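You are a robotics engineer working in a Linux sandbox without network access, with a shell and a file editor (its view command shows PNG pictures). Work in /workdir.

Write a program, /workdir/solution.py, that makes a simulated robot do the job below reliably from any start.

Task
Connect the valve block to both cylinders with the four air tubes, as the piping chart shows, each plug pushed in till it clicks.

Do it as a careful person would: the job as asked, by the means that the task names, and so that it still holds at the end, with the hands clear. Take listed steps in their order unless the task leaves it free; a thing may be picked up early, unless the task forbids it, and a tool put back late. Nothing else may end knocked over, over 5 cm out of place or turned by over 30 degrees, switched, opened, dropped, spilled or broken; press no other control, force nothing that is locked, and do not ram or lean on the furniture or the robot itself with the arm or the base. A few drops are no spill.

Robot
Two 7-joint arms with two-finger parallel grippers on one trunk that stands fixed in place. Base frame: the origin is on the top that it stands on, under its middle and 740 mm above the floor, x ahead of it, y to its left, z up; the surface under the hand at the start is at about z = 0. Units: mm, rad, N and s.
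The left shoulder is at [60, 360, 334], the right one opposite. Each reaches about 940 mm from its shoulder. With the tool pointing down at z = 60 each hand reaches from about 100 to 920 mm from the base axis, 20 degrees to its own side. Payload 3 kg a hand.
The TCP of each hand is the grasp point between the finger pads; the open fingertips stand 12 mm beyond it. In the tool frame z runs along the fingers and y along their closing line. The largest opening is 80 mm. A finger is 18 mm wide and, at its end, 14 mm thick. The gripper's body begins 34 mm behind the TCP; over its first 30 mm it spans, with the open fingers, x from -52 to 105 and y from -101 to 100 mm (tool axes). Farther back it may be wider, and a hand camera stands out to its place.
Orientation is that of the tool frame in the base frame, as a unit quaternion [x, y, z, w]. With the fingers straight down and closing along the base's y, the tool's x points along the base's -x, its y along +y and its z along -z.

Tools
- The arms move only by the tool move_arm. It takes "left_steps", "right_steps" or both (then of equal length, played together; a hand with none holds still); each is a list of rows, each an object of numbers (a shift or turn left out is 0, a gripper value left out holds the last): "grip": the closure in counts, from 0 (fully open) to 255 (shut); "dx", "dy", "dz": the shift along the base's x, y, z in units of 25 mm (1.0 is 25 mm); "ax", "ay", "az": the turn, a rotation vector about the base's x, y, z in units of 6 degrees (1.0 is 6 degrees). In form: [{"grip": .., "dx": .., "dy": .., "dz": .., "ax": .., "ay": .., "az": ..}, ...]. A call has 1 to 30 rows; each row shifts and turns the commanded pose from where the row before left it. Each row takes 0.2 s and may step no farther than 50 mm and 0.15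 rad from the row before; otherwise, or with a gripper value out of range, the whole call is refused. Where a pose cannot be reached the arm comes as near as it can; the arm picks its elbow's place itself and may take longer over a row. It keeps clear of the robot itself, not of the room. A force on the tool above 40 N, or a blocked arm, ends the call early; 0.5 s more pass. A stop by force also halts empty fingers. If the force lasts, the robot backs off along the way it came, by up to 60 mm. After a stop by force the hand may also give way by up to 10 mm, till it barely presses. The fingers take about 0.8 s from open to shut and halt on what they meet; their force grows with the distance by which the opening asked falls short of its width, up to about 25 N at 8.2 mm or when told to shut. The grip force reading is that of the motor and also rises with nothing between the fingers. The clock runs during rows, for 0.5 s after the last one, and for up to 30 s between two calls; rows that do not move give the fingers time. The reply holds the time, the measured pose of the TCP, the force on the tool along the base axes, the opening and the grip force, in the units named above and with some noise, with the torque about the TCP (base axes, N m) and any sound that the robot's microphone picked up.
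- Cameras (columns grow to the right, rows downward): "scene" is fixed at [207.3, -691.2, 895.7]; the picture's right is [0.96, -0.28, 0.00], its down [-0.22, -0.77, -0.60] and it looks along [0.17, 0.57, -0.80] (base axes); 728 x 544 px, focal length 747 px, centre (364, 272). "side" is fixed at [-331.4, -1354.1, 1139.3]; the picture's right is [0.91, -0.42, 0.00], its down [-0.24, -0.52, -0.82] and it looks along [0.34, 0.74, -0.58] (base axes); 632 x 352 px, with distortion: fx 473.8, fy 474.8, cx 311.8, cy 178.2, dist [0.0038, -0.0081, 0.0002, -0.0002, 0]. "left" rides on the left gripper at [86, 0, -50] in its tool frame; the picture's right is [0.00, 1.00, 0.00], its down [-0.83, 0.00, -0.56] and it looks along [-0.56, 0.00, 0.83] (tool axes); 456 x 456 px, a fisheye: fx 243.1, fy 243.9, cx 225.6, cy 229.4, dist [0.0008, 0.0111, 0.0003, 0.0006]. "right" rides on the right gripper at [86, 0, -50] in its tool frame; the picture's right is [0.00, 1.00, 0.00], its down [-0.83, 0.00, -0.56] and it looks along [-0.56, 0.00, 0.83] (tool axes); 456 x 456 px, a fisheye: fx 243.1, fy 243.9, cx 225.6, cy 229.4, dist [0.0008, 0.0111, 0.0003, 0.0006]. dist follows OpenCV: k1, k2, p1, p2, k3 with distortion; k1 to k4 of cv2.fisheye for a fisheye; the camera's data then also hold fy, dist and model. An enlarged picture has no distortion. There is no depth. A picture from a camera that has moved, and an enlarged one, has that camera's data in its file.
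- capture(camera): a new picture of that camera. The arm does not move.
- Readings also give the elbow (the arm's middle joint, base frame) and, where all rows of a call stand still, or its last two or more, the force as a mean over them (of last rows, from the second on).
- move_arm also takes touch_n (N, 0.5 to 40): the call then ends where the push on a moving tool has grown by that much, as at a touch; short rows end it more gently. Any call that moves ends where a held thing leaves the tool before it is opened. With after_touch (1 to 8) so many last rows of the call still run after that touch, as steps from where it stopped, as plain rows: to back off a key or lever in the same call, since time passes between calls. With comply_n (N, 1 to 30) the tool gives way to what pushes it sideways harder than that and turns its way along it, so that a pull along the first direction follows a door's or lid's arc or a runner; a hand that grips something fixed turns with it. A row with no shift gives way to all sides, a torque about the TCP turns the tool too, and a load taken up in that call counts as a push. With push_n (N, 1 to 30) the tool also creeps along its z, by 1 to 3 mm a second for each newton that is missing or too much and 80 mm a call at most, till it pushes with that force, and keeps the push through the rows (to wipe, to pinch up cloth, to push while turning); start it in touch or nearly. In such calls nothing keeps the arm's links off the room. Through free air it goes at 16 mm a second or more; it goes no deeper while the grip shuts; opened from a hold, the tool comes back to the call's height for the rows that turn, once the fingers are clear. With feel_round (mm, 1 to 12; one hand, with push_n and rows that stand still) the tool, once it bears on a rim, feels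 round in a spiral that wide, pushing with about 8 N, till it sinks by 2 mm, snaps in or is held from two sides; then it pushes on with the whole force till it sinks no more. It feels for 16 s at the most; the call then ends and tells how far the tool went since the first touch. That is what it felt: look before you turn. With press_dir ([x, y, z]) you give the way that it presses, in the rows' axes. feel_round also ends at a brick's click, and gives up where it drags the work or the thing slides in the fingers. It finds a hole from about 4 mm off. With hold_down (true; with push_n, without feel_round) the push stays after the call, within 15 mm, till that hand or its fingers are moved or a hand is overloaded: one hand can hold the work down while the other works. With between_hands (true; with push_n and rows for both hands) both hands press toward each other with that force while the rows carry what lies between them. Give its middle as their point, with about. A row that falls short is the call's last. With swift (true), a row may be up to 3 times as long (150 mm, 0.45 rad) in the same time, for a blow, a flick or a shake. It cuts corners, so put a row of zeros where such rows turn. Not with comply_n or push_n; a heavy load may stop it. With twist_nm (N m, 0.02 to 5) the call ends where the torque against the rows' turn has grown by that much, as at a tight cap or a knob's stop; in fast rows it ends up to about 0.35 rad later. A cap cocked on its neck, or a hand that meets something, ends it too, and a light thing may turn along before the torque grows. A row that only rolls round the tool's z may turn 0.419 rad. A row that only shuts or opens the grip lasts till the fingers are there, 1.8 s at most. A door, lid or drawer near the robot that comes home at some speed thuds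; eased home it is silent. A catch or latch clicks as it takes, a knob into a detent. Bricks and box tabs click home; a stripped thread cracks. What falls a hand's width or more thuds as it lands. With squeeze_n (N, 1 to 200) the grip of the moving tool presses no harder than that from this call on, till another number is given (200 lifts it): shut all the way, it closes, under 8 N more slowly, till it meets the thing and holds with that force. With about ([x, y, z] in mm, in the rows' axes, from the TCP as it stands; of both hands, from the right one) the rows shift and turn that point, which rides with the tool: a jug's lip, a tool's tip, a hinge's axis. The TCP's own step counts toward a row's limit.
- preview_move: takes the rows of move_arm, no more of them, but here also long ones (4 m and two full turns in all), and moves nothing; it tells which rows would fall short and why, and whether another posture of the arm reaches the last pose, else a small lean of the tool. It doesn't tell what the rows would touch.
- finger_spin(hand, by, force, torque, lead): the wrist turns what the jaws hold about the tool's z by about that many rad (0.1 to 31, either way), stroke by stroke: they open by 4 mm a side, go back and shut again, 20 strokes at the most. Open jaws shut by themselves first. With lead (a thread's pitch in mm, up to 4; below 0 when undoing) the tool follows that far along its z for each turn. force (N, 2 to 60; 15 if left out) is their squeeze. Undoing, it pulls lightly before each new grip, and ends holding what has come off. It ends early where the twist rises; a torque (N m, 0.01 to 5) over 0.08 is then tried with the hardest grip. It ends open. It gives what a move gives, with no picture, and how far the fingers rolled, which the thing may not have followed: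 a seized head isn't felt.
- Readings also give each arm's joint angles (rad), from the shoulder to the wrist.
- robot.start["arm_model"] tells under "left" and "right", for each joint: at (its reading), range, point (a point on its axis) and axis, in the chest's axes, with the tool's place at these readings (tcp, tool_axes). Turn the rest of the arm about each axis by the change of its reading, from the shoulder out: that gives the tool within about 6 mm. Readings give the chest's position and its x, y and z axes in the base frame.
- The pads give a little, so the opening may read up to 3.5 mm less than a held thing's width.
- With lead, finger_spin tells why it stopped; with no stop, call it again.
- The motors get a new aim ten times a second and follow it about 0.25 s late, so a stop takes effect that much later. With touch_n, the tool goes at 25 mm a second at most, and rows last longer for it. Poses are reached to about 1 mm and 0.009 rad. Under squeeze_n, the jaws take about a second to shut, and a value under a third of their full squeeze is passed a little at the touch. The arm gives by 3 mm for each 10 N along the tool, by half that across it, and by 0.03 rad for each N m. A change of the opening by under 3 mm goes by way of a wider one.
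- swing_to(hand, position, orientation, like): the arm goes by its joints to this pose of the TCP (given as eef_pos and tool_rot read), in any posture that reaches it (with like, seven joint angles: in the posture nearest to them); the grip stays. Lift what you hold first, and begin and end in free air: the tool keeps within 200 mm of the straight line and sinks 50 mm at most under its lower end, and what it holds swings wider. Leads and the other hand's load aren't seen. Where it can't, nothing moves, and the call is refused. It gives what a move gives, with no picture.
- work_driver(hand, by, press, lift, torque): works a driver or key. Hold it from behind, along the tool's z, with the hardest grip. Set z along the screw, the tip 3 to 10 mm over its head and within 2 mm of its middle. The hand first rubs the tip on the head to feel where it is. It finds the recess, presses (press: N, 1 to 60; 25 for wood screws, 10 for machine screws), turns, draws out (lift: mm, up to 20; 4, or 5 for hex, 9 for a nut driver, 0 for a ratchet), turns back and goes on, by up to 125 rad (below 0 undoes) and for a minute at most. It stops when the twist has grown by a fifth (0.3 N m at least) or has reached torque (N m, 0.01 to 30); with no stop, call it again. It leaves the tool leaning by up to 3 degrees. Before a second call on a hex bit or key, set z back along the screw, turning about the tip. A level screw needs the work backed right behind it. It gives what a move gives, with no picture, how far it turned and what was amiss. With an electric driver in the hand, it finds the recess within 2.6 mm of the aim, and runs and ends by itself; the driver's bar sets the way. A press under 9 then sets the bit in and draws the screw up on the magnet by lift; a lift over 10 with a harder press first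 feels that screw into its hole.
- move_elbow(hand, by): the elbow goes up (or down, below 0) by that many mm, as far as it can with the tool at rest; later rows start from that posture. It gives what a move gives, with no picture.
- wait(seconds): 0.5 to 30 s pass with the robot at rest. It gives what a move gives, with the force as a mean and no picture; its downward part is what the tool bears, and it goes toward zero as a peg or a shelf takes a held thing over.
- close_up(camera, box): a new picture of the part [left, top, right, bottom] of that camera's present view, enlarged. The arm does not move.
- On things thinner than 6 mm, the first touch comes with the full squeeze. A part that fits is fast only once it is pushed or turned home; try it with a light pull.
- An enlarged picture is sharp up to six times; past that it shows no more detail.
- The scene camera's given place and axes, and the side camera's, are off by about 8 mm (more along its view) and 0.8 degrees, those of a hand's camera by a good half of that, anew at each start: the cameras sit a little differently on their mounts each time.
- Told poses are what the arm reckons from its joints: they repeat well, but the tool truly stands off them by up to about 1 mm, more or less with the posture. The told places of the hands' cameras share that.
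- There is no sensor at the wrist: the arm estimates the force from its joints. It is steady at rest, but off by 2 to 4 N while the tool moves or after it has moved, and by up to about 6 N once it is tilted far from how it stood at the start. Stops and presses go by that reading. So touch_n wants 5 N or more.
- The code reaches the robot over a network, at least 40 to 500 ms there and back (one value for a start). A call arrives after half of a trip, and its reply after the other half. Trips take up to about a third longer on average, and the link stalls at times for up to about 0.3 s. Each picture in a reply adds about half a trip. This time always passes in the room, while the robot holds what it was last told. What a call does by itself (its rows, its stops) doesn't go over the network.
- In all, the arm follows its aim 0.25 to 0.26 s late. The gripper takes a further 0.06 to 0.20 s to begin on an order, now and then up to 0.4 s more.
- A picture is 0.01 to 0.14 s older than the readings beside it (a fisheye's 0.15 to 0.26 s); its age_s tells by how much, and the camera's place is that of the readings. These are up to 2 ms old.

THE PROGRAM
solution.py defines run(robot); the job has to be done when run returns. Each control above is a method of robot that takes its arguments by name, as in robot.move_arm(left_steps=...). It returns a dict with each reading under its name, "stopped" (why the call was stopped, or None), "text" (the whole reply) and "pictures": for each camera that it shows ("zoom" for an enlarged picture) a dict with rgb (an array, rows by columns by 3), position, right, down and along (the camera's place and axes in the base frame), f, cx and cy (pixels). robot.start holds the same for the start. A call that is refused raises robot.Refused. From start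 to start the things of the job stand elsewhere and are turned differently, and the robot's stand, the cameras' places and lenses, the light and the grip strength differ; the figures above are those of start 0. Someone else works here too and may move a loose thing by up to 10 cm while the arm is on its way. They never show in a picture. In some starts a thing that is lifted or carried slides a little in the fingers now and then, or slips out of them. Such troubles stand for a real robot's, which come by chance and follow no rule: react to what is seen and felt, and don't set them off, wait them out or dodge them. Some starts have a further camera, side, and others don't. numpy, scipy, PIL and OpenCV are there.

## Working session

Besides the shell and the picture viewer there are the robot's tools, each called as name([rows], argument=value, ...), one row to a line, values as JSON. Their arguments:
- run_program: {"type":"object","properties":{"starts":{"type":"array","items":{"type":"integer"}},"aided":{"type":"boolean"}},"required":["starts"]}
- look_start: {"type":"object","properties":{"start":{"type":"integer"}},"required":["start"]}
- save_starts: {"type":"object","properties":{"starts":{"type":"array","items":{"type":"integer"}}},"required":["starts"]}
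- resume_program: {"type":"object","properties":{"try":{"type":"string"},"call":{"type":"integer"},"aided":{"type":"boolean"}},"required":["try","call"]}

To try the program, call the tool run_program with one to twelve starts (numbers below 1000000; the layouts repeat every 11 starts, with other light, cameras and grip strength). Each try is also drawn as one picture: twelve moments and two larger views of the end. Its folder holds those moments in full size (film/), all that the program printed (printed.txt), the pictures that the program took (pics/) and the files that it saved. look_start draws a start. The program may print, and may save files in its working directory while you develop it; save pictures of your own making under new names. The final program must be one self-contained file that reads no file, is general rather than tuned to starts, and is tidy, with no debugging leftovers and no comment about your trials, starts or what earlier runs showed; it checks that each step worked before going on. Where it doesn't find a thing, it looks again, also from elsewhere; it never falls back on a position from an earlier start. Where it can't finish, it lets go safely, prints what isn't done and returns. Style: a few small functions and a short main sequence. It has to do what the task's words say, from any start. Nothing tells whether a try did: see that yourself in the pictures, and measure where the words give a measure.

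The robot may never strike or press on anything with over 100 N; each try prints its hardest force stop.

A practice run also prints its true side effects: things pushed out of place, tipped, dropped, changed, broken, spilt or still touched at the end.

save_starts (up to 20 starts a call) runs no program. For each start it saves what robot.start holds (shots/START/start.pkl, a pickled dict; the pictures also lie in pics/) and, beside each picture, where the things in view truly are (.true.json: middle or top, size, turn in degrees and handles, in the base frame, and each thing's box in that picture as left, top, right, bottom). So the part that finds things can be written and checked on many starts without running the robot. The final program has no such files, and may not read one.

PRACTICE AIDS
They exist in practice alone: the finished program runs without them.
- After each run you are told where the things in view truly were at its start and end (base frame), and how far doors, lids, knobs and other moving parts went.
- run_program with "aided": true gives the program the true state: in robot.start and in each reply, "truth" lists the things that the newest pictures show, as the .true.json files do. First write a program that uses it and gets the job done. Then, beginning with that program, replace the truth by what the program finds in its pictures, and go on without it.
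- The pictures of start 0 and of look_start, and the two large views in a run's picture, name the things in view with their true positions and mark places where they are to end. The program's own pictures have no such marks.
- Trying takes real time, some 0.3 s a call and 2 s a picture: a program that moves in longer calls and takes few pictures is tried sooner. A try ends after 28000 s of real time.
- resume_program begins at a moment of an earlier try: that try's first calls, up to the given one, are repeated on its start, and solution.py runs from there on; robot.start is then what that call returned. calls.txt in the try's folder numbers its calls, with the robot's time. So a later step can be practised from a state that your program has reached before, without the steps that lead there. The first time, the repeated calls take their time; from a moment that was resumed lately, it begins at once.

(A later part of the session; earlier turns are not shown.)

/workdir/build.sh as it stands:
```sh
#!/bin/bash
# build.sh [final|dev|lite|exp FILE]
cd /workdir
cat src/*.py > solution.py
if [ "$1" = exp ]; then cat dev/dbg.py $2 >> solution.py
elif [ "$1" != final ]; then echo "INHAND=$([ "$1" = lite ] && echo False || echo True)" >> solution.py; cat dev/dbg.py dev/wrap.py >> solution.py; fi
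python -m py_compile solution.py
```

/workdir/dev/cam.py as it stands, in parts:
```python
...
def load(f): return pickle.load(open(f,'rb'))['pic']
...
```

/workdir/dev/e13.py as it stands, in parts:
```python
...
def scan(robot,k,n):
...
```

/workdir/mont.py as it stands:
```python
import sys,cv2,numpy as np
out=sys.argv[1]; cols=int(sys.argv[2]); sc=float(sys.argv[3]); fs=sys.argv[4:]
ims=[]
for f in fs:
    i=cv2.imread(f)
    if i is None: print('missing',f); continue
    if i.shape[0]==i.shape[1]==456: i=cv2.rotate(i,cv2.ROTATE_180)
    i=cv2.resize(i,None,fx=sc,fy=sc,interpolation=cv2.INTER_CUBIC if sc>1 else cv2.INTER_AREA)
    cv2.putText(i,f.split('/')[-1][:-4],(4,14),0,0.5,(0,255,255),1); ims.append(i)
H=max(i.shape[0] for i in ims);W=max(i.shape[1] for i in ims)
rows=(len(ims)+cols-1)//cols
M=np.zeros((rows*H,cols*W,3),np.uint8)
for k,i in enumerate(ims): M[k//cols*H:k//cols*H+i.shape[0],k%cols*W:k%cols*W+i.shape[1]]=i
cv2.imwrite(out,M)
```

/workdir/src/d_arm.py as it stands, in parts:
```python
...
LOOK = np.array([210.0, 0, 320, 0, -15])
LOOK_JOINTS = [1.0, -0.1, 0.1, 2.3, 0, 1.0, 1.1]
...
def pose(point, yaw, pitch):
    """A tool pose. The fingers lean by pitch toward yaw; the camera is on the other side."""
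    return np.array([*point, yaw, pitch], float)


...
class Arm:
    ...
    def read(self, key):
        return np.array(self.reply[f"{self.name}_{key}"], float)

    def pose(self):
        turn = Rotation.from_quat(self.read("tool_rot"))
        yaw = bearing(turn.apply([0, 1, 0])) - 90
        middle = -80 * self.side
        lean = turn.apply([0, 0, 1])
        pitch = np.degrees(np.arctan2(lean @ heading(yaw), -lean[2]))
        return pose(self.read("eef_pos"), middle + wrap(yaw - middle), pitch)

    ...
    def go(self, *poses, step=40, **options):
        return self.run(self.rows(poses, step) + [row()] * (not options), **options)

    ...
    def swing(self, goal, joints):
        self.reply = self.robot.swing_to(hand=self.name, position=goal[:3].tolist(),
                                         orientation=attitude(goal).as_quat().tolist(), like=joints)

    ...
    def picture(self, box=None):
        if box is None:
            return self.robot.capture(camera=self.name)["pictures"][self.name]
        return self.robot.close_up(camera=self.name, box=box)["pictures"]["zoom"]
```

```bash
cd /workdir; cut -c1-250 runs/017_start{3,4,7}/log.txt; tail -qn1 runs/017_start2?/log.txt
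```

```text
park [-1.05, -0.2, 0, 2.1, 0, 1.2415926535897932, 0] [ 306.9 -790.4  407. ] [-1.  -0.2 -0.   2.1 -0.   1.2  0. ] [  66.9 -377.   660. ]
   z 54 [(-10, 265), (0, 275), (10, 285), (20, 315)]
   z 115 [(-10, 285), (0, 315), (10, 325), (20, None)]
park [-1.57, -0.2, 0, 2.1, 0, 1.2415926535897932, 0] [  60.4 -856.2  407. ] [-1.5 -0.2 -0.1  2.1 -0.   1.2  0. ] [  57.  -378.1  659.9]
   z 54 [(-10, 265), (0, 275), (10, 285), (20, 325)]
   z 115 [(-10, 265), (0, 285), (10, 295), (20, None)]
park [-2.2, -0.2, 0, 2.1, 0, 1.2415926535897932, 0] [-232.  -761.1  407. ] [-2.2 -0.2  0.   2.1  0.   1.2 -0. ] [  51.  -376.1  659.9]
   z 54 [(-10, 255), (0, 275), (10, 285), (20, 295)]
   z 115 [(-10, 245), (0, 245), (10, 275), (20, 305)]
park [-2.8, -0.2, 0, 2.1, 0, 1.2415926535897932, 0] [-407.5 -526.2  407. ] [-2.6 -0.2 -0.2  2.1 -0.   1.2  0. ] [  38.9 -357.1  660. ]
   z 54 [(-10, 255), (0, 275), (10, 285), (20, 285)]
   z 115 [(-10, 245), (0, 245), (10, 275), (20, 285)]
park [-0.5, -0.8, 0, 1.9, 0, 1.6, 0] [ 326.5 -505.6  711.5] [-0.5 -0.8  0.   1.9  0.   1.6 -0. ] [ -88.  -278.1  613. ]
   z 54 [(-10, 265), (0, 275), (10, 285), (20, 285)]
   z 115 [(-10, 255), (0, 285), (10, 305), (20, 315)]
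park [0, -0.9, 0, 1.7, 0, 1.6, 0] [ 286.5 -360.   828.6] [ 0.  -0.9  0.   1.7 -0.   1.6  0. ] [-134.8 -360.   596.2]
   z 54 [(-10, 255), (0, 275), (10, 285), (20, 295)]
   z 115 [(-10, 245), (0, 245), (10, 275), (20, 295)]
park [0.3, -0.9, 0, 1.7, 0, 1.6, 0] [ 276.4 -293.1  828.6] [ 0.3 -0.9  0.   1.7  0.   1.6 -0. ] [-128.  -415.9  595. ]
   z 54 [(-10, 255), (0, 275), (10, 285), (20, 285)]
   z 115 [(-10, 245), (0, 245), (10, 265), (20, 285)]
left hand would fall short: row 15 (row 15: the arm would meet the robot's body; short by 21.0 mm and 0.0 rad; no clear posture reaches the last pose from here; it does with the tool turned by [0.0, 0.262, 0.0] rad about the base axes)
real 395.25873708724976
take True
t0 [ 186.5 -218.    17.3  -87.2   19.8] op 14.6 F [ 1.  -0.4  2.2] None None [([280, 62, 7], 90), ([171, -336, 7], 90), ([153, 187, 7], 90), ([187, -225, 7], 90)]
z100 [ 184.8 -207.8   98.   -87.3   19.8] op 14.6 F [-2.9 -1.8  0.4] None None [([280, 62, 7], 90), ([171, -336, 7], 90), ([153, 188, 7], 87), ([185, -215, 88], 90)]
z200 [ 182.  -168.3  200.6  -87.2   19.8] op 14.6 F [-0.2 -1.8 -0.8] None None [([280, 62, 7], 90), ([171, -336, 7], 90), ([153, 189, 10], 71), ([183, -175, 190], 90)]
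z280 [ 178.3 -108.1  279.6  -87.3   20.1] op 14.6 F [-0.3 -2.3 -0.6] None None [([280, 62, 7], 90), ([171, -336, 7], 90), ([153, 193, 17], 49), ([179, -115, 269], 90)]
z340 [173.6 -48.2 340.4 -87.2  19.8] op 14.6 F [-0.5 -1.6 -1.4] None None [([280, 62, 7], 90), ([171, -336, 7], 90), ([156, 177, 22], 23), ([174, -55, 330], 90)]
z400 [170.7 -18.9 399.8 -87.3  19.9] op 14.6 F [-0.6 -1.6 -2.3] None None [([280, 62, 7], 90), ([171, -336, 7], 90), ([163, 136, 50], 6), ([171, -26, 390], 90)]
z450 [171.1 -18.8 450.5 -87.2  19.4] op 14.6 F [-0.3 -1.  -2.4] None None [([280, 62, 7], 90), ([171, -336, 7], 90), ([171, 89, 92], 4), ([171, -26, 440], 90)]
over [190.2 -20.2 449.9 -89.6  20. ] op 14.6 F [-1.3 -0.2 -0.4] None None [([280, 62, 7], 90), ([171, -336, 7], 90), ([204, 121, 97], 4), ([190, -27, 440], 90)]
over2 [190.2 -20.2 449.7 -90.1  20. ] op 14.6 F [-2.  -0.5 -0.6] None None [([280, 62, 7], 90), ([171, -336, 7], 90), ([192, 91, 91], 3), ([190, -27, 440], 90)]
d380 [190.2 -20.2 380.3 -90.1  20. ] op 14.6 F [-2.2 -0.4 -0.2] None None [([280, 62, 7], 90), ([171, -336, 7], 90), ([184, 104, 24], 1), ([190, -27, 370], 90)]
d330 [189.9 -29.5 329.8 -90.1  20.1] op 14.6 F [-1.  -0.8  0.6] None None [([280, 62, 7], 90), ([171, -336, 7], 90), ([198, 119, 22], 28), ([190, -37, 320], 91)]
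d280 [190.  -70.8 280.1 -89.6  19.9] op 14.6 F [-1.4  0.3 -1.5] None None [([280, 62, 7], 90), ([171, -336, 7], 90), ([197, 121, 20], 34), ([190, -78, 270], 90)]
d200 [ 190.1 -134.6  200.1  -90.1   20.2] op 14.6 F [ 0.3 -1.7  0.1] None None [([280, 62, 7], 90), ([171, -336, 7], 90), ([197, 120, 21], 31), ([190, -142, 190], 91)]
d100 [ 190.  -185.2  100.   -90.1   20.2] op 14.6 F [-0.3 -0.8  1. ] None None [([280, 62, 7], 90), ([171, -336, 7], 90), ([187, 211, 7], 90), ([190, -192, 90], 91)]
e0 [ 276.8 -162.5  115.1   -0.3   19.8] op 14.6 F [-1.  -1.9  0.6] None None [([280, 62, 7], 90), ([171, -336, 7], 90), ([151, 147, 8], 90), ([284, -163, 105], 90)]
False
e1 [ 293.1 -162.9   53.9   -0.1   20. ] op 24.5 F [-0.8 -1.7  0.6] None None [([280, 62, 7], 90), ([171, -336, 7], 90), ([153, 146, 7], 90), ([312, -164, 44], 92)]
end [209.7   0.1 319.8   0.1 -15.3] op 24.5 F [-0.8 -1.5  0.8] None None [([280, 62, 7], 90), ([171, -336, 7], 90), ([153, 146, 7], 90), ([312, -164, 44], 92)]
real 235.86826348304749
take True
t0 [ 148.4 -169.3   15.5  -91.6   19.9] op 4.8 F [0.  1.7 1.2] None None [([133, 239, 7], 90), ([24, -161, 7], 90), ([151, 161, 7], 90), ([150, -254, 7], 90)]
z100 [ 148.6 -159.7  100.4  -91.6   19.9] op 4.6 F [ 2.   1.4 -0.4] None None [([133, 239, 7], 90), ([24, -161, 7], 90), ([150, 160, 8], 80), ([153, -242, 71], 71)]
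z200 [ 148.3 -118.7  199.2  -91.6   20.1] op 4.6 F [ 0.9  0.5 -0.1] None None [([133, 239, 7], 90), ([24, -161, 7], 90), ([146, 154, 12], 64), ([147, -203, 179], 79)]
z280 [148.8 -59.8 280.1 -91.7  19.8] op 4.6 F [-0.8  2.3  0.1] None None [([133, 239, 7], 90), ([24, -161, 7], 90), ([149, 135, 21], 31), ([143, -143, 258], 79)]
z340 [149.5   0.8 340.1 -91.7  19.8] op 4.6 F [0.7 0.7 0.4] None None [([133, 239, 7], 90), ([24, -161, 7], 90), ([153, 92, 38], 3), ([144, -83, 318], 79)]
z400 [150.1  30.8 400.2 -91.2  20. ] op 4.6 F [ 0.   1.3 -0.2] None None [([133, 239, 7], 90), ([24, -161, 7], 90), ([154, 118, 97], 2), ([146, -53, 378], 79)]
z450 [150.   30.8 450.5 -91.7  19.6] op 4.6 F [ 0.6  1.1 -0.8] None None [([133, 239, 7], 90), ([24, -161, 7], 90), ([155, 128, 150], 4), ([145, -53, 428], 78)]
over [190.  -20.  449.9 -90.1  20.4] op 4.6 F [0.9 0.9 0.3] None None [([133, 239, 7], 90), ([24, -161, 7], 90), ([192, 76, 149], 4), ([187, -104, 429], 79)]
over2 [190.1 -20.  449.8 -90.1  20.4] op 4.6 F [1.  0.8 0. ] None None [([133, 239, 7], 90), ([24, -161, 7], 90), ([193, 83, 150], 6), ([187, -104, 428], 79)]
d380 [190.1 -20.8 379.6 -90.1  19.9] op 4.6 F [-0.3  1.  -0.1] None None [([133, 239, 7], 90), ([24, -161, 7], 90), ([192, 82, 80], 6), ([187, -104, 358], 79)]
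d330 [190.3 -29.5 329.8 -90.1  19.9] op 4.6 F [-0.6  1.2  0.8] None None [([133, 239, 7], 90), ([24, -161, 7], 90), ([192, 75, 31], 6), ([188, -113, 308], 79)]
d280 [189.6 -70.2 280.2 -90.1  20. ] op 4.6 F [-0.3  0.9 -0.2] None None [([133, 239, 7], 90), ([24, -161, 7], 90), ([194, 71, 24], 11), ([186, -154, 259], 79)]
d200 [ 190.4 -135.   199.   -89.6   20.1] op 4.6 F [0.9 0.7 0.2] None None [([133, 239, 7], 90), ([24, -161, 7], 90), ([187, 137, 12], 65), ([186, -219, 176], 79)]
d100 [ 189.  -185.   100.   -90.1   20. ] op 4.6 F [-1.1  1.   1. ] None None [([133, 239, 7], 90), ([24, -161, 7], 90), ([184, 134, 8], 85), ([182, -267, 72], 76)]
e1 [ 190.7 -199.9   20.6  -90.1   20. ] op 15.8 F [-0.6  1.1 -0.3] None None [([133, 239, 7], 90), ([24, -161, 7], 90), ([177, 130, 7], 90), ([185, -284, 7], 90)]
end [210.   -0.  320.3  -0.1 -14.9] op 15.8 F [ 0.2  0.8 -0.9] None None [([133, 239, 7], 90), ([24, -161, 7], 90), ([177, 130, 7], 90), ([185, -284, 7], 90)]
real 214.9053349494934
real 534.4963450431824
real 485.6697657108307
real 443.1566972732544
real 495.03175687789917
real 573.2020764350891
real 560.1518149375916
real 616.3165810108185
real 551.2940137386322
real 535.0526945590973
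```

```bash
cd /workdir; cat > dev/t_scan.py <<'EOF'
import pickle,glob,collections
import numpy as np
R={}
for f in glob.glob('runs/017_start2*/scan.pkl'): R.update(pickle.load(open(f,'rb')))
pickle.dump(R,open('dev/scan.pkl','wb'))
def code(v):
    if v is None: return '#'
    r=v[0]
    if not r: return '.'
    if 'near the robot' in r: return 'n'
    if 'on the robot' in r: return 'F'
    if 'other arm' in r: return 'o'
    if 'asked' in r: return 't'
    if '40 N' in r: return 'X'
    return '?'
print(collections.Counter(code(v) for v in R.values()))
for k,v in R.items():
    if code(v) in '?oXt': print(k,v[0][:120],v[1].round())
for p in (0,20):
    print('pitch',p,'  y=-40,20,80,120,160,200,240,280;  yaw 30 60 90 120 150')
    for x in (200,170,140,110,80,50,20):
        print('%4d'%x,'   '.join(''.join(code(R[p,yw,x,y]) for y in (-40,20,80,120,160,200,240,280)) for yw in (30,60,90,120,150)))
EOF
python dev/t_scan.py
```

```text
Counter({'#': 289, '.': 245, 'n': 6})
pitch 0   y=-40,20,80,120,160,200,240,280;  yaw 30 60 90 120 150
 200 .....###   ......##   ......##   ......##   ......##
 170 .....###   .....###   .......#   ......##   .......#
 140 .....###   .....###   ......##   ......##   ......##Traceback (most recent call last):
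  File "/workdir/dev/t_scan.py", line 22, in <module>
    print('%4d'%x,'   '.join(''.join(code(R[p,yw,x,y]) for y in (-40,20,80,120,160,200,240,280)) for yw in (30,60,90,120,150)))
                  ~~~~~~~~~~^^^^^^^^^^^^^^^^^^^^^^^^^^^^^^^^^^^^^^^^^^^^^^^^^^^^^^^^^^^^^^^^^^^^^^^^^^^^^^^^^^^^^^^^^^^^^^^^^^
  File "/workdir/dev/t_scan.py", line 22, in <genexpr>
    print('%4d'%x,'   '.join(''.join(code(R[p,yw,x,y]) for y in (-40,20,80,120,160,200,240,280)) for yw in (30,60,90,120,150)))
                             ~~~~~~~^^^^^^^^^^^^^^^^^^^^^^^^^^^^^^^^^^^^^^^^^^^^^^^^^^^^^^^^^^^^
  File "/workdir/dev/t_scan.py", line 22, in <genexpr>
    print('%4d'%x,'   '.join(''.join(code(R[p,yw,x,y]) for y in (-40,20,80,120,160,200,240,280)) for yw in (30,60,90,120,150)))
                                          ~^^^^^^^^^^
KeyError: (0, 30, 110, 200)
```

```bash
cd /workdir; sed -i 's/code(R\[p,yw,x,y\])/code(R.get((p,yw,x,y)))/' dev/t_scan.py; python dev/t_scan.py; grep -h -i "force" runs/017_start2{5,6,8}/printed.txt runs/017_start2{5,6,8}/calls.txt | head; python - <<'EOF'
import pickle,numpy as np
np.set_printoptions(precision=2,suppress=True,linewidth=200)
R=pickle.load(open('/workdir/dev/scan.pkl','rb'))
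for k,v in sorted(R.items(),key=lambda kv:kv[0]):
    if v and (v[0] or np.abs(v[1][:3]-[k[2],k[3],32]).max()>2): print(k,v[0] and v[0][:90],v[1].round(),v[2],v[3].round())
EOF
```

```text
Counter({'#': 289, '.': 245, 'n': 6})
pitch 0   y=-40,20,80,120,160,200,240,280;  yaw 30 60 90 120 150
 200 .....###   ......##   ......##   ......##   ......##
 170 .....###   .....###   .......#   ......##   .......#
 140 .....###   .....###   ......##   ......##   ......##
 110 .##..###   #....###   ##...###   .##..###   .....###
  80 ###..###   ###..###   ##...###   .##..###   .##..###
  50 ####.###   ####.###   ####.###   ####.###   ####.###
  20 ########   ########   ########   ########   ####.###
pitch 20   y=-40,20,80,120,160,200,240,280;  yaw 30 60 90 120 150
 200 .....###   ......##   .......#   ........   ........
 170 .....###   #.....##   .......#   .......#   .......#
 140 .##..###   #.....##   .#.nn..#   .......#   .......#
 110 ####.###   ####..##   ###nn.##   .##...##   ......##
  80 ####.###   ####..##   ###nn.##   .###..##   .##..###
  50 ########   #####.##   #####.##   #####.##   ####.###
  20 ########   ########   #####.##   ########   ####.###
(0, 90, 170, 240) None [170. 240.  36.  90.  -0.] [ 1.24  0.66  0.14  1.96 -0.17  0.53 -0.07] [ 132. -111.  533.]
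(20, 90, 80, 120) stopped in row 18 (right hand): the arm was blocked (arm near the robot's body); the comma [117. 119. 154.  90.  20.] [ 0.95  0.09  0.5   2.67  0.06  0.04 -0.2 ] [  86. -256.  642.]
(20, 90, 80, 160) stopped in row 19 (right hand): the arm was blocked (arm near the robot's body); the comma [ 82. 160. 126.  89.  20.] [ 1.22  0.25  0.23  2.52 -0.42  0.03  0.29] [  97. -206.  620.]
(20, 90, 110, 120) stopped in row 18 (right hand): the arm was blocked (arm near the robot's body); the comma [112. 120. 127.  90.  20.] [ 1.17  0.17  0.26  2.66 -0.09 -0.03 -0.07] [  92. -229.  632.]
(20, 90, 110, 160) stopped in row 18 (right hand): the arm was blocked (arm near the robot's body); the comma [110. 161. 120.  90.  20.] [ 1.25  0.27  0.19  2.52 -0.15  0.02  0.01] [  97. -201.  617.]
(20, 90, 140, 120) stopped in row 1 (right hand): the arm was blocked (arm near the robot's body); the comman [140. 121.  70.  90.  20.] [ 1.12  0.39  0.38  2.57  0.61 -0.18 -0.74] [ 115. -175.  598.]
(20, 90, 140, 160) stopped in row 8 (right hand): the arm was blocked (arm near the robot's body); the comman [140. 160.  41.  90.  20.] [ 1.25  0.52  0.19  2.46  0.22 -0.18 -0.4 ] [ 117. -140.  569.]
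```

```bash
cd /workdir; cat > dev/e14.py <<'EOF'
import time,os,pickle
np.set_printoptions(precision=1,suppress=True,linewidth=200)
START=int(os.getcwd().split('start')[-1])
_f=open('log.txt','a')
def log(*a): print(*a,file=_f,flush=True)
def park(self): self.swing(pose([285,360*self.side,830],0,42),[0,-0.9,0,1.7,0,1.6,0])
Arm.park=park
def why(a,*poses):
    rows = next(r for r in (a.rows(poses, s, s / 3) for s in (40,60, 90, 135, 200, 400)) if len(r) <= 30)
    t=a.robot.preview_move(left_steps=rows)['text']
    return '.' if 'every row is in reach' in t else 'B' if "robot's body" in t else 'O' if 'other arm' in t else 'J'
def run(robot):
    L,R=Arm(robot,'left'),Arm(robot,'right')
    for a in (R,L): a.park(); log(a.reply['time_s'],a.pose(),a.read('joint angles'))
    L.swing(LOOK,LOOK_JOINTS); log(L.reply['time_s'])
    ys=list(range(200,-361,-20))
    if START==3:
        cv2.imwrite('top.png',L.picture()['rgb'][...,::-1]); cv2.imwrite('scene.png',robot.capture(camera='scene')['pictures']['scene']['rgb'][...,::-1])
        log('ys',ys)
        for p in (0,10,20):
            for x,z in ((312,54),(283,54),(283,100)):
                log(p,x,z,''.join(why(L,pose([290,0,200],0,p),pose([312,y,z+20],0,p),pose([x,y,z],0,p)) for y in ys))
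    else:
        ys=list(range(200,-281,-40)); log('ys',ys)
        for yaw,z in ((-90,460),(-90,300),(-90,120),(-45,120),(-150,460),(-230,460),(-230,250)):
            for x in (260,200,140):
                log(yaw,z,x,''.join(why(L,pose([230,0,z],yaw,20),pose([x,y,z],yaw,20)) for y in ys))
EOF
./build.sh exp dev/e14.py; python mont.py v/a.png 2 0.9 runs/017_start4/m1.jpg runs/017_start7/m1.jpg runs/017_start4/over.png runs/017_start4/d200.png
```

```text
(no output)
```

run_program(starts=[3,4], aided=true)

```text
start 3: the program ran to its end; ended at 30 s after 266 calls; force stops 0; side effects: none; picture: runs/018_start3/film.png
truly, at the start (base frame, mm): blue air tube middle [64.0, -32.0, 4.0]; blue tube plug middle [86.0, 174.0, 7.0], turned -94.0 degrees; blue tube plug middle [34.0, -237.0, 7.0], turned -76.0 degrees; black air tube middle [215.0, -41.0, 4.0]; black tube plug middle [207.0, 166.0, 7.0], turned -67.0 degrees; black tube plug middle [214.0, -248.0, 7.0], turned -79.0 degrees; blue air tube middle [214.0, -251.0, 8.0]; blue tube plug middle [98.0, -84.0, 7.0], turned 134.0 degrees; blue tube plug middle [282.0, -444.0, 7.0], turned 28.0 degrees; black air tube middle [288.0, -102.0, 6.0]; black tube plug middle [260.0, 104.0, 7.0], turned -174.0 degrees; black tube plug middle [304.0, -308.0, 7.0], turned 3.0 degrees; piping chart middle [545.0, -95.0, 133.0], turned -88.0 degrees; filter bowl middle [200.0, -550.0, 111.0], turned -90.0 degrees; baffle nut middle [200.0, -550.0, 106.0], turned -90.0 degrees; leaflet middle [529.0, -545.0, 133.0], turned -90.0 degrees
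truly, at the end (base frame, mm): blue air tube middle [64.0, -32.0, 4.0]; blue tube plug middle [86.0, 174.0, 7.0], turned -94.0 degrees; blue tube plug middle [34.0, -237.0, 7.0], turned -76.0 degrees; black air tube middle [215.0, -41.0, 4.0]; black tube plug middle [207.0, 166.0, 7.0], turned -67.0 degrees; black tube plug middle [214.0, -248.0, 7.0], turned -79.0 degrees; blue air tube middle [214.0, -251.0, 8.0]; blue tube plug middle [98.0, -84.0, 7.0], turned 134.0 degrees; blue tube plug middle [282.0, -444.0, 7.0], turned 28.0 degrees; black air tube middle [288.0, -102.0, 6.0]; black tube plug middle [260.0, 104.0, 7.0], turned -174.0 degrees; black tube plug middle [304.0, -308.0, 7.0], turned 3.0 degrees; piping chart middle [545.0, -95.0, 133.0], turned -88.0 degrees

start 4: the program crashed; ended at 0 s after 1 calls; force stops 0; side effects: none; picture: runs/018_start4/film.png
truly, at the start (base frame, mm): blue air tube middle [235.0, -139.0, 4.0]; blue tube plug middle [280.0, 63.0, 7.0], turned -61.0 degrees; blue tube plug middle [171.0, -336.0, 7.0], turned -94.0 degrees; black air tube middle [99.0, -67.0, 4.0]; black tube plug middle [53.0, 135.0, 7.0], turned -75.0 degrees; black tube plug middle [138.0, -270.0, 7.0], turned -57.0 degrees; blue air tube middle [174.0, -19.0, 4.0]; blue tube plug middle [153.0, 187.0, 7.0], turned -86.0 degrees; blue tube plug middle [184.0, -225.0, 7.0], turned -81.0 degrees; black air tube middle [221.0, -73.0, 9.0]; black tube plug middle [228.0, 134.0, 7.0], turned 172.0 degrees; black tube plug middle [247.0, -277.0, 7.0], turned 14.0 degrees; leaflet middle [529.0, -445.0, 133.0], turned -90.0 degrees; piping chart middle [526.0, 14.0, 133.0], turned -90.0 degrees; fuse carton middle [500.0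, 310.0, 23.0], turned -85.0 degrees; shim carton middle [595.0, 315.0, 23.0], turned -93.0 degrees
truly, at the end (base frame, mm): blue air tube middle [235.0, -139.0, 4.0]; blue tube plug middle [280.0, 63.0, 7.0], turned -61.0 degrees; blue tube plug middle [171.0, -336.0, 7.0], turned -94.0 degrees; black air tube middle [99.0, -67.0, 4.0]; black tube plug middle [53.0, 135.0, 7.0], turned -75.0 degrees; black tube plug middle [138.0, -270.0, 7.0], turned -57.0 degrees; blue air tube middle [174.0, -19.0, 4.0]; blue tube plug middle [153.0, 187.0, 7.0], turned -86.0 degrees; blue tube plug middle [184.0, -225.0, 7.0], turned -81.0 degrees; black air tube middle [221.0, -73.0, 9.0]; black tube plug middle [228.0, 134.0, 7.0], turned 172.0 degrees; black tube plug middle [247.0, -277.0, 7.0], turned 14.0 degrees; leaflet middle [529.0, -445.0, 133.0], turned -90.0 degrees; piping chart middle [526.0, 14.0, 133.0], turned -90.0 degrees; fuse carton middle [500.0, 310.0, 23.0], turned -85.0 degrees; shim carton middle [595.0, 315.0, 23.0], turned -93.0 degrees
Traceback (most recent call last):
  File "solution.py", line 982, in run
    for a in (R,L): a.park(); log(a.reply['time_s'],a.pose(),a.read('joint angles'))
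                    ~~~~~~^^
  File "solution.py", line 974, in park
    def park(self): self.swing(pose([285,360*self.side,830],0,42),[0,-0.9,0,1.7,0,1.6,0])
                    ~~~~~~~~~~^^^^^^^^^^^^^^^^^^^^^^^^^^^^^^^^^^^^^^^^^^^^^^^^^^^^^^^^^^^
  File "solution.py", line 437, in swing
    self.reply = self.robot.swing_to(hand=self.name, position=goal[:3].tolist(),
                 ~~~~~~~~~~~~~~~~~~~^^^^^^^^^^^^^^^^^^^^^^^^^^^^^^^^^^^^^^^^^^^^
Refused: it found no way there; nothing moved
```

```bash
cd /workdir; cut -c1-250 runs/018_start{3,4}/log.txt; python mont.py v/b.png 2 0.9 runs/018_start3/top.png runs/018_start3/scene.png
```

```text
2.4 [ 284.8 -360.1  829.6   -0.3   42.1] [-0.  -0.9  0.   1.7  0.   1.6  0. ]
4.7 [284.4 360.7 829.7  -0.3  41.9] [ 0.  -0.9 -0.   1.7  0.   1.6 -0. ]
7.2
ys [200, 180, 160, 140, 120, 100, 80, 60, 40, 20, 0, -20, -40, -60, -80, -100, -120, -140, -160, -180, -200, -220, -240, -260, -280, -300, -320, -340, -360]
0 312 54 .............................
0 283 54 .............................
0 283 100 .............................
10 312 54 .............................
10 283 54 .............................
10 283 100 .............................
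20 312 54 .............................
20 283 54 ...........................BB
20 283 100 ...........................BB
```

View /workdir/v/a.png

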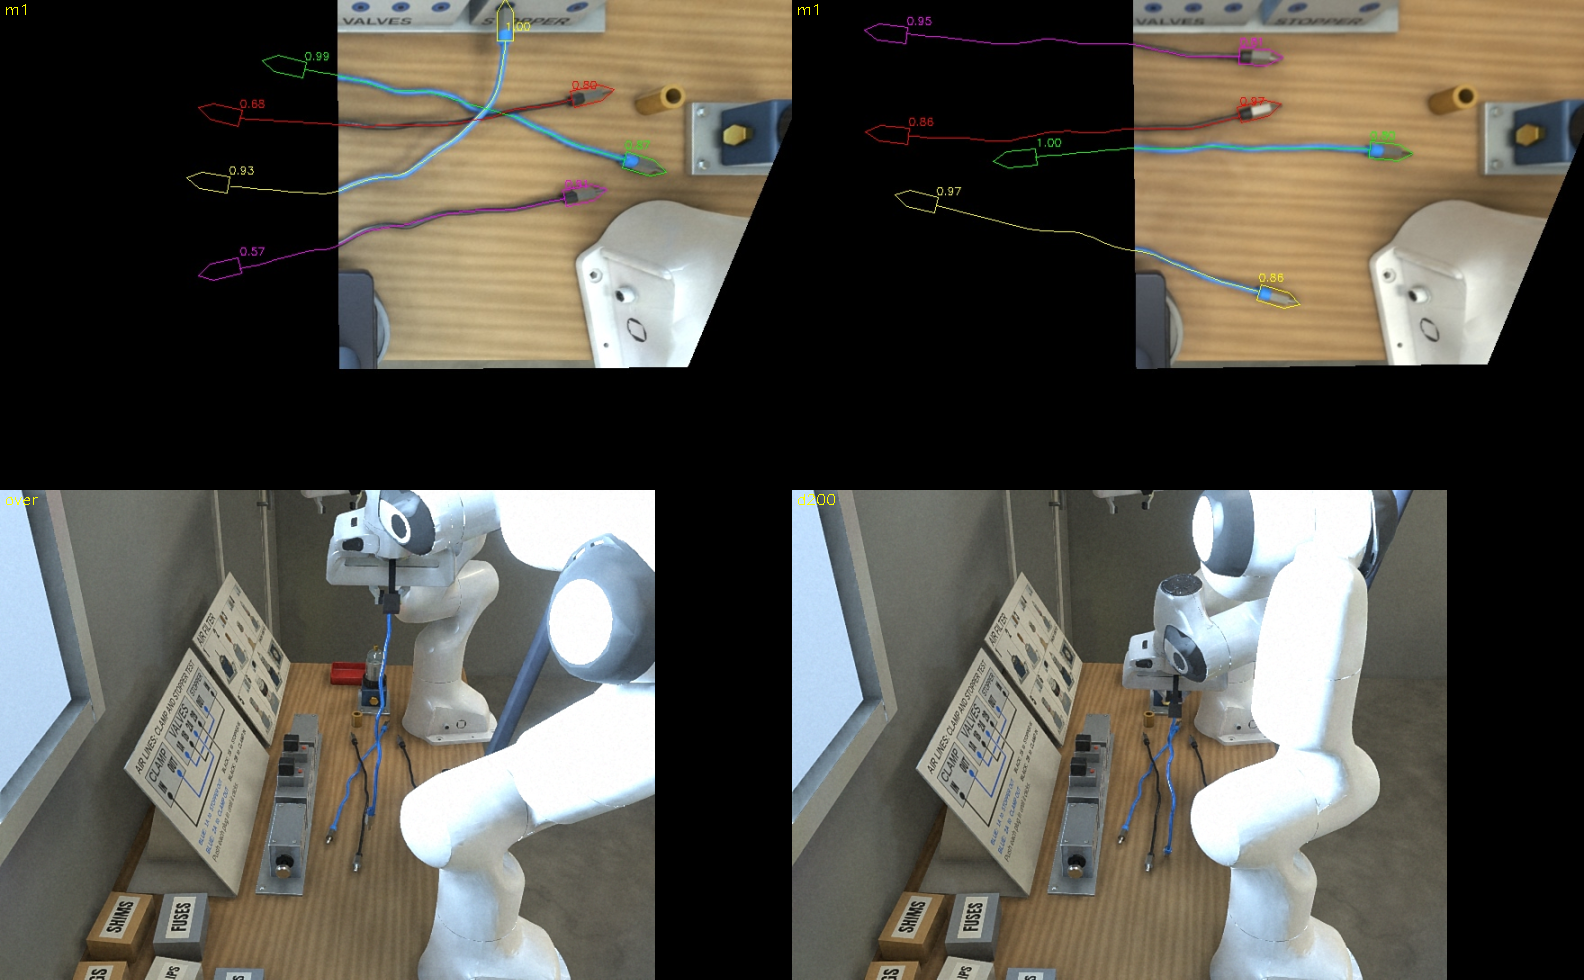

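```bash
cd /workdir; python - <<'EOF'
import pickle,numpy as np
for i in range(20):
    s=pickle.load(open('shots/%d/start.pkl'%i,'rb'))
    print(i,s['left_eef_pos'],s['right_eef_pos'],np.round(s['left_joint angles'],1),np.round(s['right_joint angles'],1),np.round(s['pictures']['scene']['position']),s['chest position'])
EOF
```

```text
0 [563.3, 101.1, 387.5] [533.0, -381.2, 380.6] [ 0.4  0.   0.1  1.9 -0.   1.2  0.5] [-0.1 -0.3  0.   2.2  0.   1.2 -0. ] [ 207. -691.  896.] [-0.1, -0.0, 334.0]
1 [546.3, 151.4, 336.8] [529.0, -331.5, 354.0] [ 0.3 -0.1  0.1  2.1  0.   1.1  0.4] [-0.  -0.2  0.1  2.3  0.   1.1  0. ] [363. 641. 793.] [-0.1, -0.1, 333.9]
2 [536.4, 117.8, 363.4] [440.3, -274.5, 403.9] [ 0.4 -0.1  0.1  2.1  0.   1.1  0.5] [ 0.1 -0.5  0.1  2.4  0.1  1.3  0.2] [426. 491. 836.] [-0.0, 0.1, 333.9]
3 [483.5, -37.9, 381.9] [371.5, -447.1, 358.4] [ 0.6  0.1  0.2  1.9 -0.   1.2  0.8] [-0.3 -0.7 -0.   2.7 -0.   1.2 -0.3] [ -32. -696.  821.] [-0.1, 0.0, 334.1]
4 [466.2, 135.4, 392.1] [524.2, -377.7, 392.5] [ 0.3 -0.3  0.2  2.2  0.1  1.2  0.5] [-0.  -0.3 -0.   2.2 -0.   1.2 -0. ] [ 229. 1026.  843.] [0.0, 0.1, 334.2]
5 [469.4, 122.1, 380.9] [484.2, -321.8, 343.2] [ 0.4 -0.3  0.1  2.2  0.   1.2  0.5] [ 0.  -0.4  0.1  2.4  0.   1.1  0.1] [277. 506. 824.] [0.0, -0.0, 334.2]
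6 [558.4, -101.5, 334.9] [376.3, -450.3, 354.3] [ 0.7  0.4  0.   1.5 -0.   1.2  0.8] [-0.3 -0.7  0.   2.7  0.   1.2 -0.3] [ 325. -820.  660.] [-0.0, 0.1, 334.0]
7 [528.9, 102.6, 352.1] [564.5, -331.9, 367.3] [ 0.4 -0.1  0.1  2.1  0.   1.1  0.5] [-0.  -0.2  0.1  2.2  0.   1.1  0. ] [ -79.  -13. 1113.] [0.3, -0.0, 334.1]
8 [481.3, 60.0, 382.0] [549.5, -421.3, 382.8] [ 0.5 -0.1  0.1  2.1  0.   1.2  0.6] [-0.1 -0.2  0.   2.2  0.   1.2 -0.1] [431. 632. 823.] [0.1, -0.2, 334.2]
9 [482.2, 53.3, 371.8] [523.8, -334.5, 328.3] [ 0.5 -0.1  0.1  2.1  0.   1.2  0.6] [ 0.  -0.2  0.   2.3  0.   1.   0. ] [265. 630. 834.] [-0.1, 0.0, 334.1]
10 [467.3, 130.4, 366.3] [491.6, -349.9, 312.4] [ 0.2 -0.3  0.3  2.3  0.1  1.1  0.4] [ 0.  -0.3  0.   2.5  0.   1.   0. ] [177. 650. 769.] [-0.0, -0.0, 334.1]
11 [533.8, 154.4, 325.9] [535.3, -291.9, 370.8] [ 0.3 -0.1  0.1  2.2  0.   1.   0.4] [ 0.1 -0.2  0.1  2.2  0.   1.1  0.1] [ 344. -632.  865.] [-0.0, -0.1, 334.1]
12 [470.2, 120.8, 355.3] [451.0, -279.6, 353.1] [ 0.8 -0.2 -0.3  2.3 -0.1  1.1  0.6] [ 0.1 -0.5  0.1  2.5  0.   1.1  0.2] [ -51.   81. 1026.] [0.0, 0.2, 334.0]
13 [476.6, 88.2, 357.7] [529.7, -337.1, 342.6] [ 1.1 -0.2 -0.5  2.2 -0.1  1.1  0.7] [ 0.  -0.2  0.   2.3  0.   1.1  0. ] [-277.  397.  863.] [0.1, 0.0, 334.1]
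14 [566.8, -30.0, 355.6] [325.7, -489.2, 401.4] [ 0.6  0.3  0.1  1.7 -0.   1.2  0.7] [-0.4 -0.9 -0.   2.6 -0.   1.4 -0.4] [-268.  273.  791.] [0.0, -0.0, 333.9]
15 [551.1, 99.3, 312.9] [550.0, -396.4, 381.6] [ 0.4  0.   0.1  2.1 -0.   1.   0.5] [-0.1 -0.2 -0.   2.2 -0.   1.2 -0.1] [ 239. -737.  890.] [-0.1, -0.0, 333.9]
16 [465.3, 137.6, 358.0] [475.8, -326.6, 306.4] [ 0.8 -0.3 -0.2  2.3 -0.1  1.1  0.6] [-0.  -0.4  0.1  2.5  0.   1.   0.1] [314. 515. 791.] [-0.2, 0.0, 334.0]
17 [546.7, -78.5, 341.1] [395.5, -440.0, 409.7] [ 0.6  0.3  0.1  1.6 -0.   1.2  0.8] [-0.2 -0.7 -0.   2.5 -0.   1.3 -0.2] [-149.  413.  792.] [-0.2, 0.1, 333.9]
18 [522.3, 110.3, 345.2] [464.4, -340.3, 385.2] [ 0.4 -0.1  0.1  2.1  0.   1.1  0.5] [ 0.  -0.5  0.   2.4  0.   1.2  0. ] [ -91.  -28. 1069.] [0.1, 0.0, 334.0]
19 [478.3, 82.7, 371.6] [558.6, -380.6, 351.3] [ 0.4 -0.2  0.2  2.2  0.   1.2  0.6] [-0.  -0.2 -0.   2.2 -0.   1.1 -0. ] [362. 573. 898.] [0.0, -0.1, 334.0]
```

View /workdir/v/b.png

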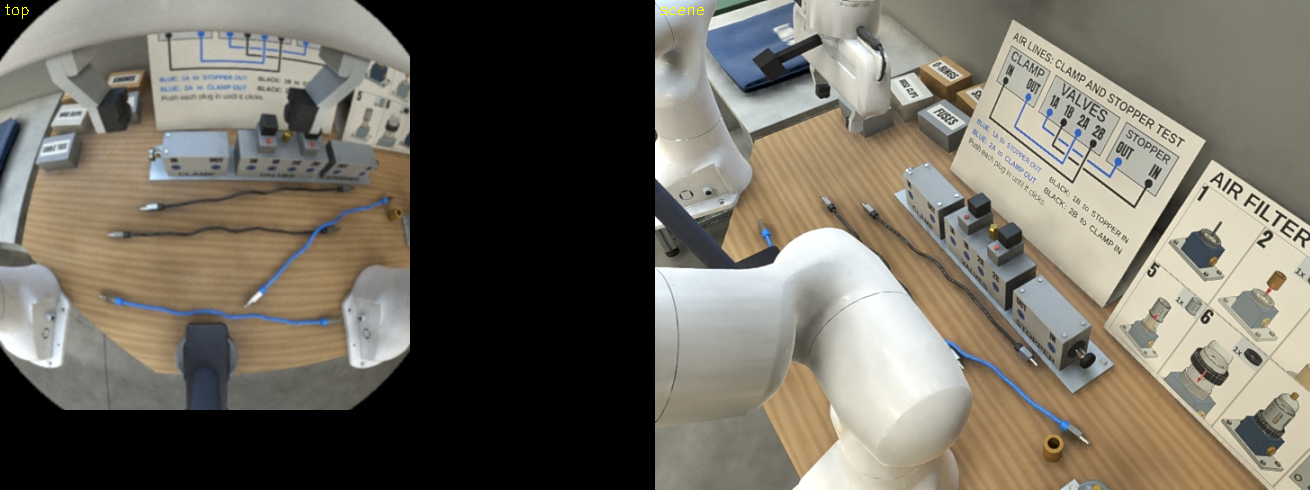

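```bash
cd /workdir; cat > dev/e14.py <<'EOF'
import time,os,pickle
np.set_printoptions(precision=1,suppress=True,linewidth=200)
START=int(os.getcwd().split('start')[-1])
_f=open('log.txt','a')
def log(*a): print(*a,file=_f,flush=True)
def why(a,*poses):
    rows = next(r for r in (a.rows(poses, s, s / 3) for s in (40,60, 90, 135, 200, 400)) if len(r) <= 30)
    t=a.robot.preview_move(left_steps=rows)['text']
    return '.' if 'every row is in reach' in t else 'B' if "robot's body" in t else 'O' if 'other arm' in t else 'J'
def fk(robot,name,q):
    m=robot.start['arm_model'][name]
    p=np.array(m['tcp'],float); Q=Rotation.from_matrix(np.array(m['tool_axes']).T)
    for i in range(6,-1,-1):
        T=Rotation.from_rotvec(np.array(m['axis'][i])*(q[i]-m['at'][i])); o=np.array(m['point'][i]); p=o+T.apply(p-o); Q=T*Q
    return p+[0,0,334],Q
def run(robot):
    L,R=Arm(robot,'left'),Arm(robot,'right')
    for a in (R,L):
        p=a.pose(); a.go(pose([p[0]-60,p[1],420],0,0))
    L.park()
    for a in (R,L):
      for q in ([0,-0.9,0,1.7,0,1.6,0],[0,-0.9,0,2.0,0,2.0,0],[0,-0.6,0,1.9,0,1.84,0],[-0.2,-1.1,0,2.3,0,1.9,0],[0,-0.9,0,1.7,0,1.6,0]):
        p,Q=fk(robot,a.name,q)
        a.swing(LOOK,LOOK_JOINTS)
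        try:
            a.reply=robot.swing_to(hand=a.name,position=p.tolist(),orientation=Q.as_quat().tolist(),like=q); log(a.name,q,'ok',a.pose(),a.read('joint angles'),a.read('elbow'))
        except robot.Refused as e: log(a.name,q,p,'refused')
      if a is R: log('R at',R.pose())
    L.swing(LOOK,LOOK_JOINTS)
    ys=list(range(200,-281,-40)); log('ys',ys)
    for yaw,z in ((-90,460),(-90,300),(-90,120),(-45,120),(-150,460),(-230,460),(-230,250)):
        log(yaw,z,*[''.join(why(L,pose([230,0,z],yaw,20),pose([x,y,z],yaw,20)) for y in ys) for x in (260,200,140)])
EOF
./build.sh exp dev/e14.py
```

```text
(no output)
```

run_program(starts=[4], aided=true)

```text
start 4: the program crashed; ended at 21 s after 14 calls; force stops 0; side effects: none; picture: runs/019_start4/film.png
truly, at the start (base frame, mm): blue air tube middle [235.0, -139.0, 4.0]; blue tube plug middle [280.0, 63.0, 7.0], turned -61.0 degrees; blue tube plug middle [171.0, -336.0, 7.0], turned -94.0 degrees; black air tube middle [99.0, -67.0, 4.0]; black tube plug middle [53.0, 135.0, 7.0], turned -75.0 degrees; black tube plug middle [138.0, -270.0, 7.0], turned -57.0 degrees; blue air tube middle [174.0, -19.0, 4.0]; blue tube plug middle [153.0, 187.0, 7.0], turned -86.0 degrees; blue tube plug middle [184.0, -225.0, 7.0], turned -81.0 degrees; black air tube middle [221.0, -73.0, 9.0]; black tube plug middle [228.0, 134.0, 7.0], turned 172.0 degrees; black tube plug middle [247.0, -277.0, 7.0], turned 14.0 degrees; leaflet middle [529.0, -445.0, 133.0], turned -90.0 degrees; piping chart middle [526.0, 14.0, 133.0], turned -90.0 degrees; fuse carton middle [500.0, 310.0, 23.0], turned -85.0 degrees; shim carton middle [595.0, 315.0, 23.0], turned -93.0 degrees
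truly, at the end (base frame, mm): blue air tube middle [235.0, -139.0, 4.0]; blue tube plug middle [280.0, 63.0, 7.0], turned -61.0 degrees; blue tube plug middle [171.0, -336.0, 7.0], turned -94.0 degrees; black air tube middle [99.0, -67.0, 4.0]; black tube plug middle [53.0, 135.0, 7.0], turned -75.0 degrees; black tube plug middle [138.0, -270.0, 7.0], turned -57.0 degrees; blue air tube middle [174.0, -19.0, 4.0]; blue tube plug middle [153.0, 187.0, 7.0], turned -86.0 degrees; blue tube plug middle [184.0, -225.0, 7.0], turned -81.0 degrees; black air tube middle [221.0, -73.0, 9.0]; black tube plug middle [228.0, 134.0, 7.0], turned 172.0 degrees; black tube plug middle [247.0, -277.0, 7.0], turned 14.0 degrees; piping chart middle [526.0, 14.0, 133.0], turned -90.0 degrees
Traceback (most recent call last):
  File "solution.py", line 992, in run
    a.swing(LOOK,LOOK_JOINTS)
    ~~~~~~~^^^^^^^^^^^^^^^^^^
  File "solution.py", line 437, in swing
    self.reply = self.robot.swing_to(hand=self.name, position=goal[:3].tolist(),
                 ~~~~~~~~~~~~~~~~~~~^^^^^^^^^^^^^^^^^^^^^^^^^^^^^^^^^^^^^^^^^^^^
Refused: it found no way there; nothing moved
```

```bash
cd /workdir; cut -c1-250 runs/019_start4/log.txt; python mont.py v/b.png 3 0.7 shots/{4,7,12,13,14,17}/pics/000_scene.png
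```

```text
right [0, -0.9, 0, 1.7, 0, 1.6, 0] [ 286.3 -360.   828.6] refused
right [0, -0.9, 0, 2.0, 0, 2.0, 0] [ 265.  -360.   639.7] refused
right [0, -0.6, 0, 1.9, 0, 1.84, 0] ok [ 385.9 -360.2  616.4    0.3    0.2] [ 0.  -0.6 -0.   1.9 -0.   1.8 -0. ] [ -50.9 -360.9  641. ]
right [-0.2, -1.1, 0, 2.3, 0, 1.9, 0] ok [ 236.4 -396.4  563.4  -11.1    2.4] [-0.2 -1.1 -0.   2.3 -0.   1.9  0. ] [-179.9 -314.1  550.8]
right [0, -0.9, 0, 1.7, 0, 1.6, 0] [ 286.3 -360.   828.6] refused
R at [209.6   0.1 320.   -0.2 -14.8]
```

View /workdir/v/b.png

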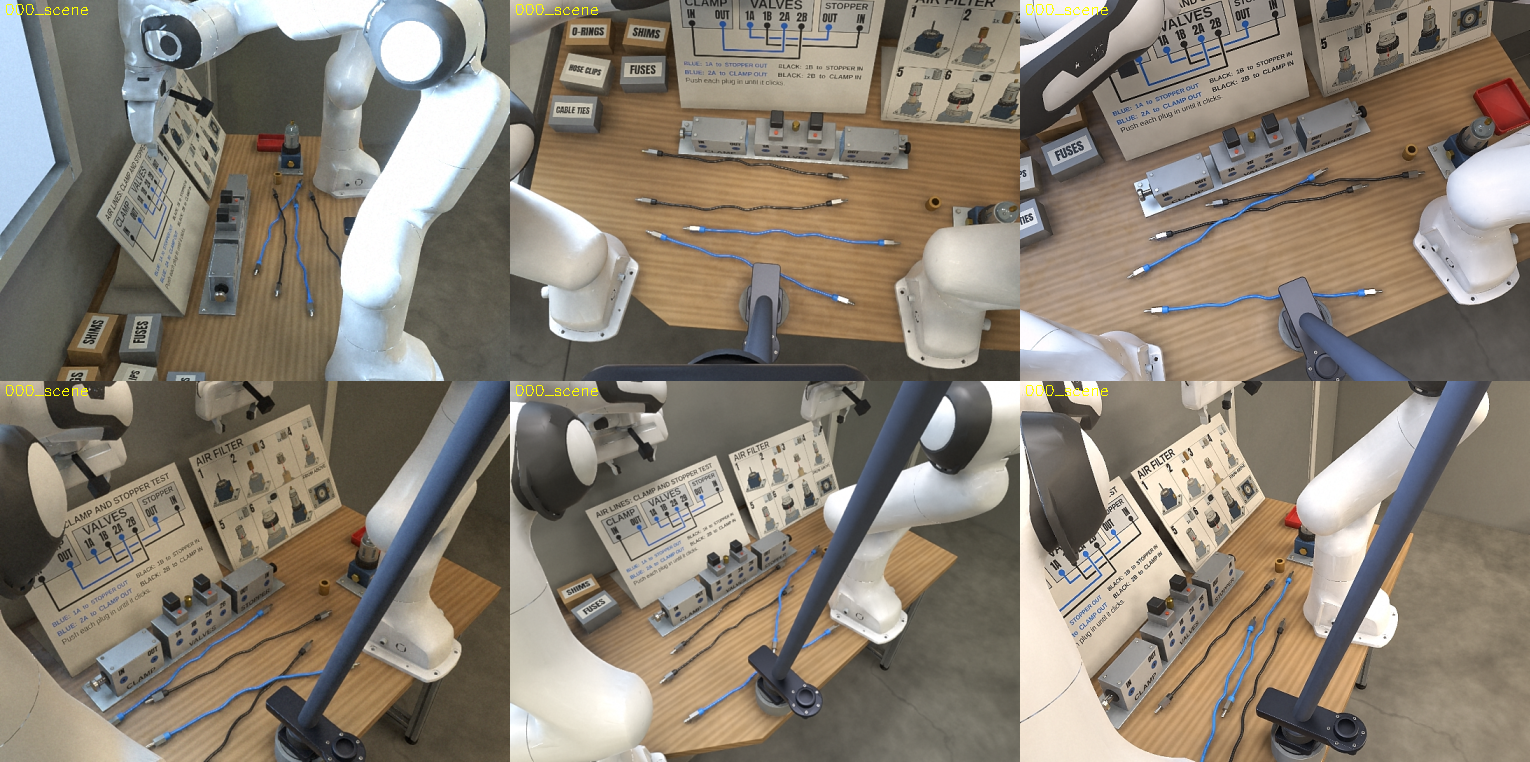

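```bash
cd /workdir; cat > dev/e14.py <<'EOF'
import time,os,pickle
np.set_printoptions(precision=1,suppress=True,linewidth=200)
START=int(os.getcwd().split('start')[-1])
_f=open('log.txt','a')
def log(*a): print(*a,file=_f,flush=True)
def why(a,*poses):
    rows = next(r for r in (a.rows(poses, s, s / 3) for s in (40,60, 90, 135, 200, 400)) if len(r) <= 30)
    t=a.robot.preview_move(left_steps=rows)['text']
    return '.' if 'every row is in reach' in t else 'B' if "robot's body" in t else 'O' if 'other arm' in t else 'J'
def run(robot):
    L,R=Arm(robot,'left'),Arm(robot,'right')
    for a in (R,L):
        p=a.pose(); a.go(pose([p[0]-60,p[1],420],0,0))
    if START==4: R.go(pose([380,-380,600],0,0))
    elif START==5: R.go(pose([380,-380,600],0,0),pose([290,-220,850],30,42))
    else: R.park()
    log(R.pose(),R.read('joint angles'),R.read('elbow'))
    L.swing(LOOK,LOOK_JOINTS)
    ys=list(range(-160,-341,-20)); log('ys',ys)
    for p in (0,20):
        for x in (220,190,160,120,80,40):
            log(p,'%3d'%x,*[''.join(why(L,pose([200,max(y,-150),200],yaw,p),pose([x,y,110],yaw,p),pose([x,y,15],yaw,p)) for y in ys) for yaw in (-60,-80,-100,-120)])
    ys=list(range(200,-281,-40)); log('ys',ys)
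    for yaw,z in ((-90,460),(-90,300),(-90,120),(-150,460),(-230,460),(-230,250)):
        log(yaw,z,*[''.join(why(L,pose([230,0,z],yaw,20),pose([x,y,z],yaw,20)) for y in ys) for x in (260,200,140)])
EOF
./build.sh exp dev/e14.py
```

```text
(no output)
```

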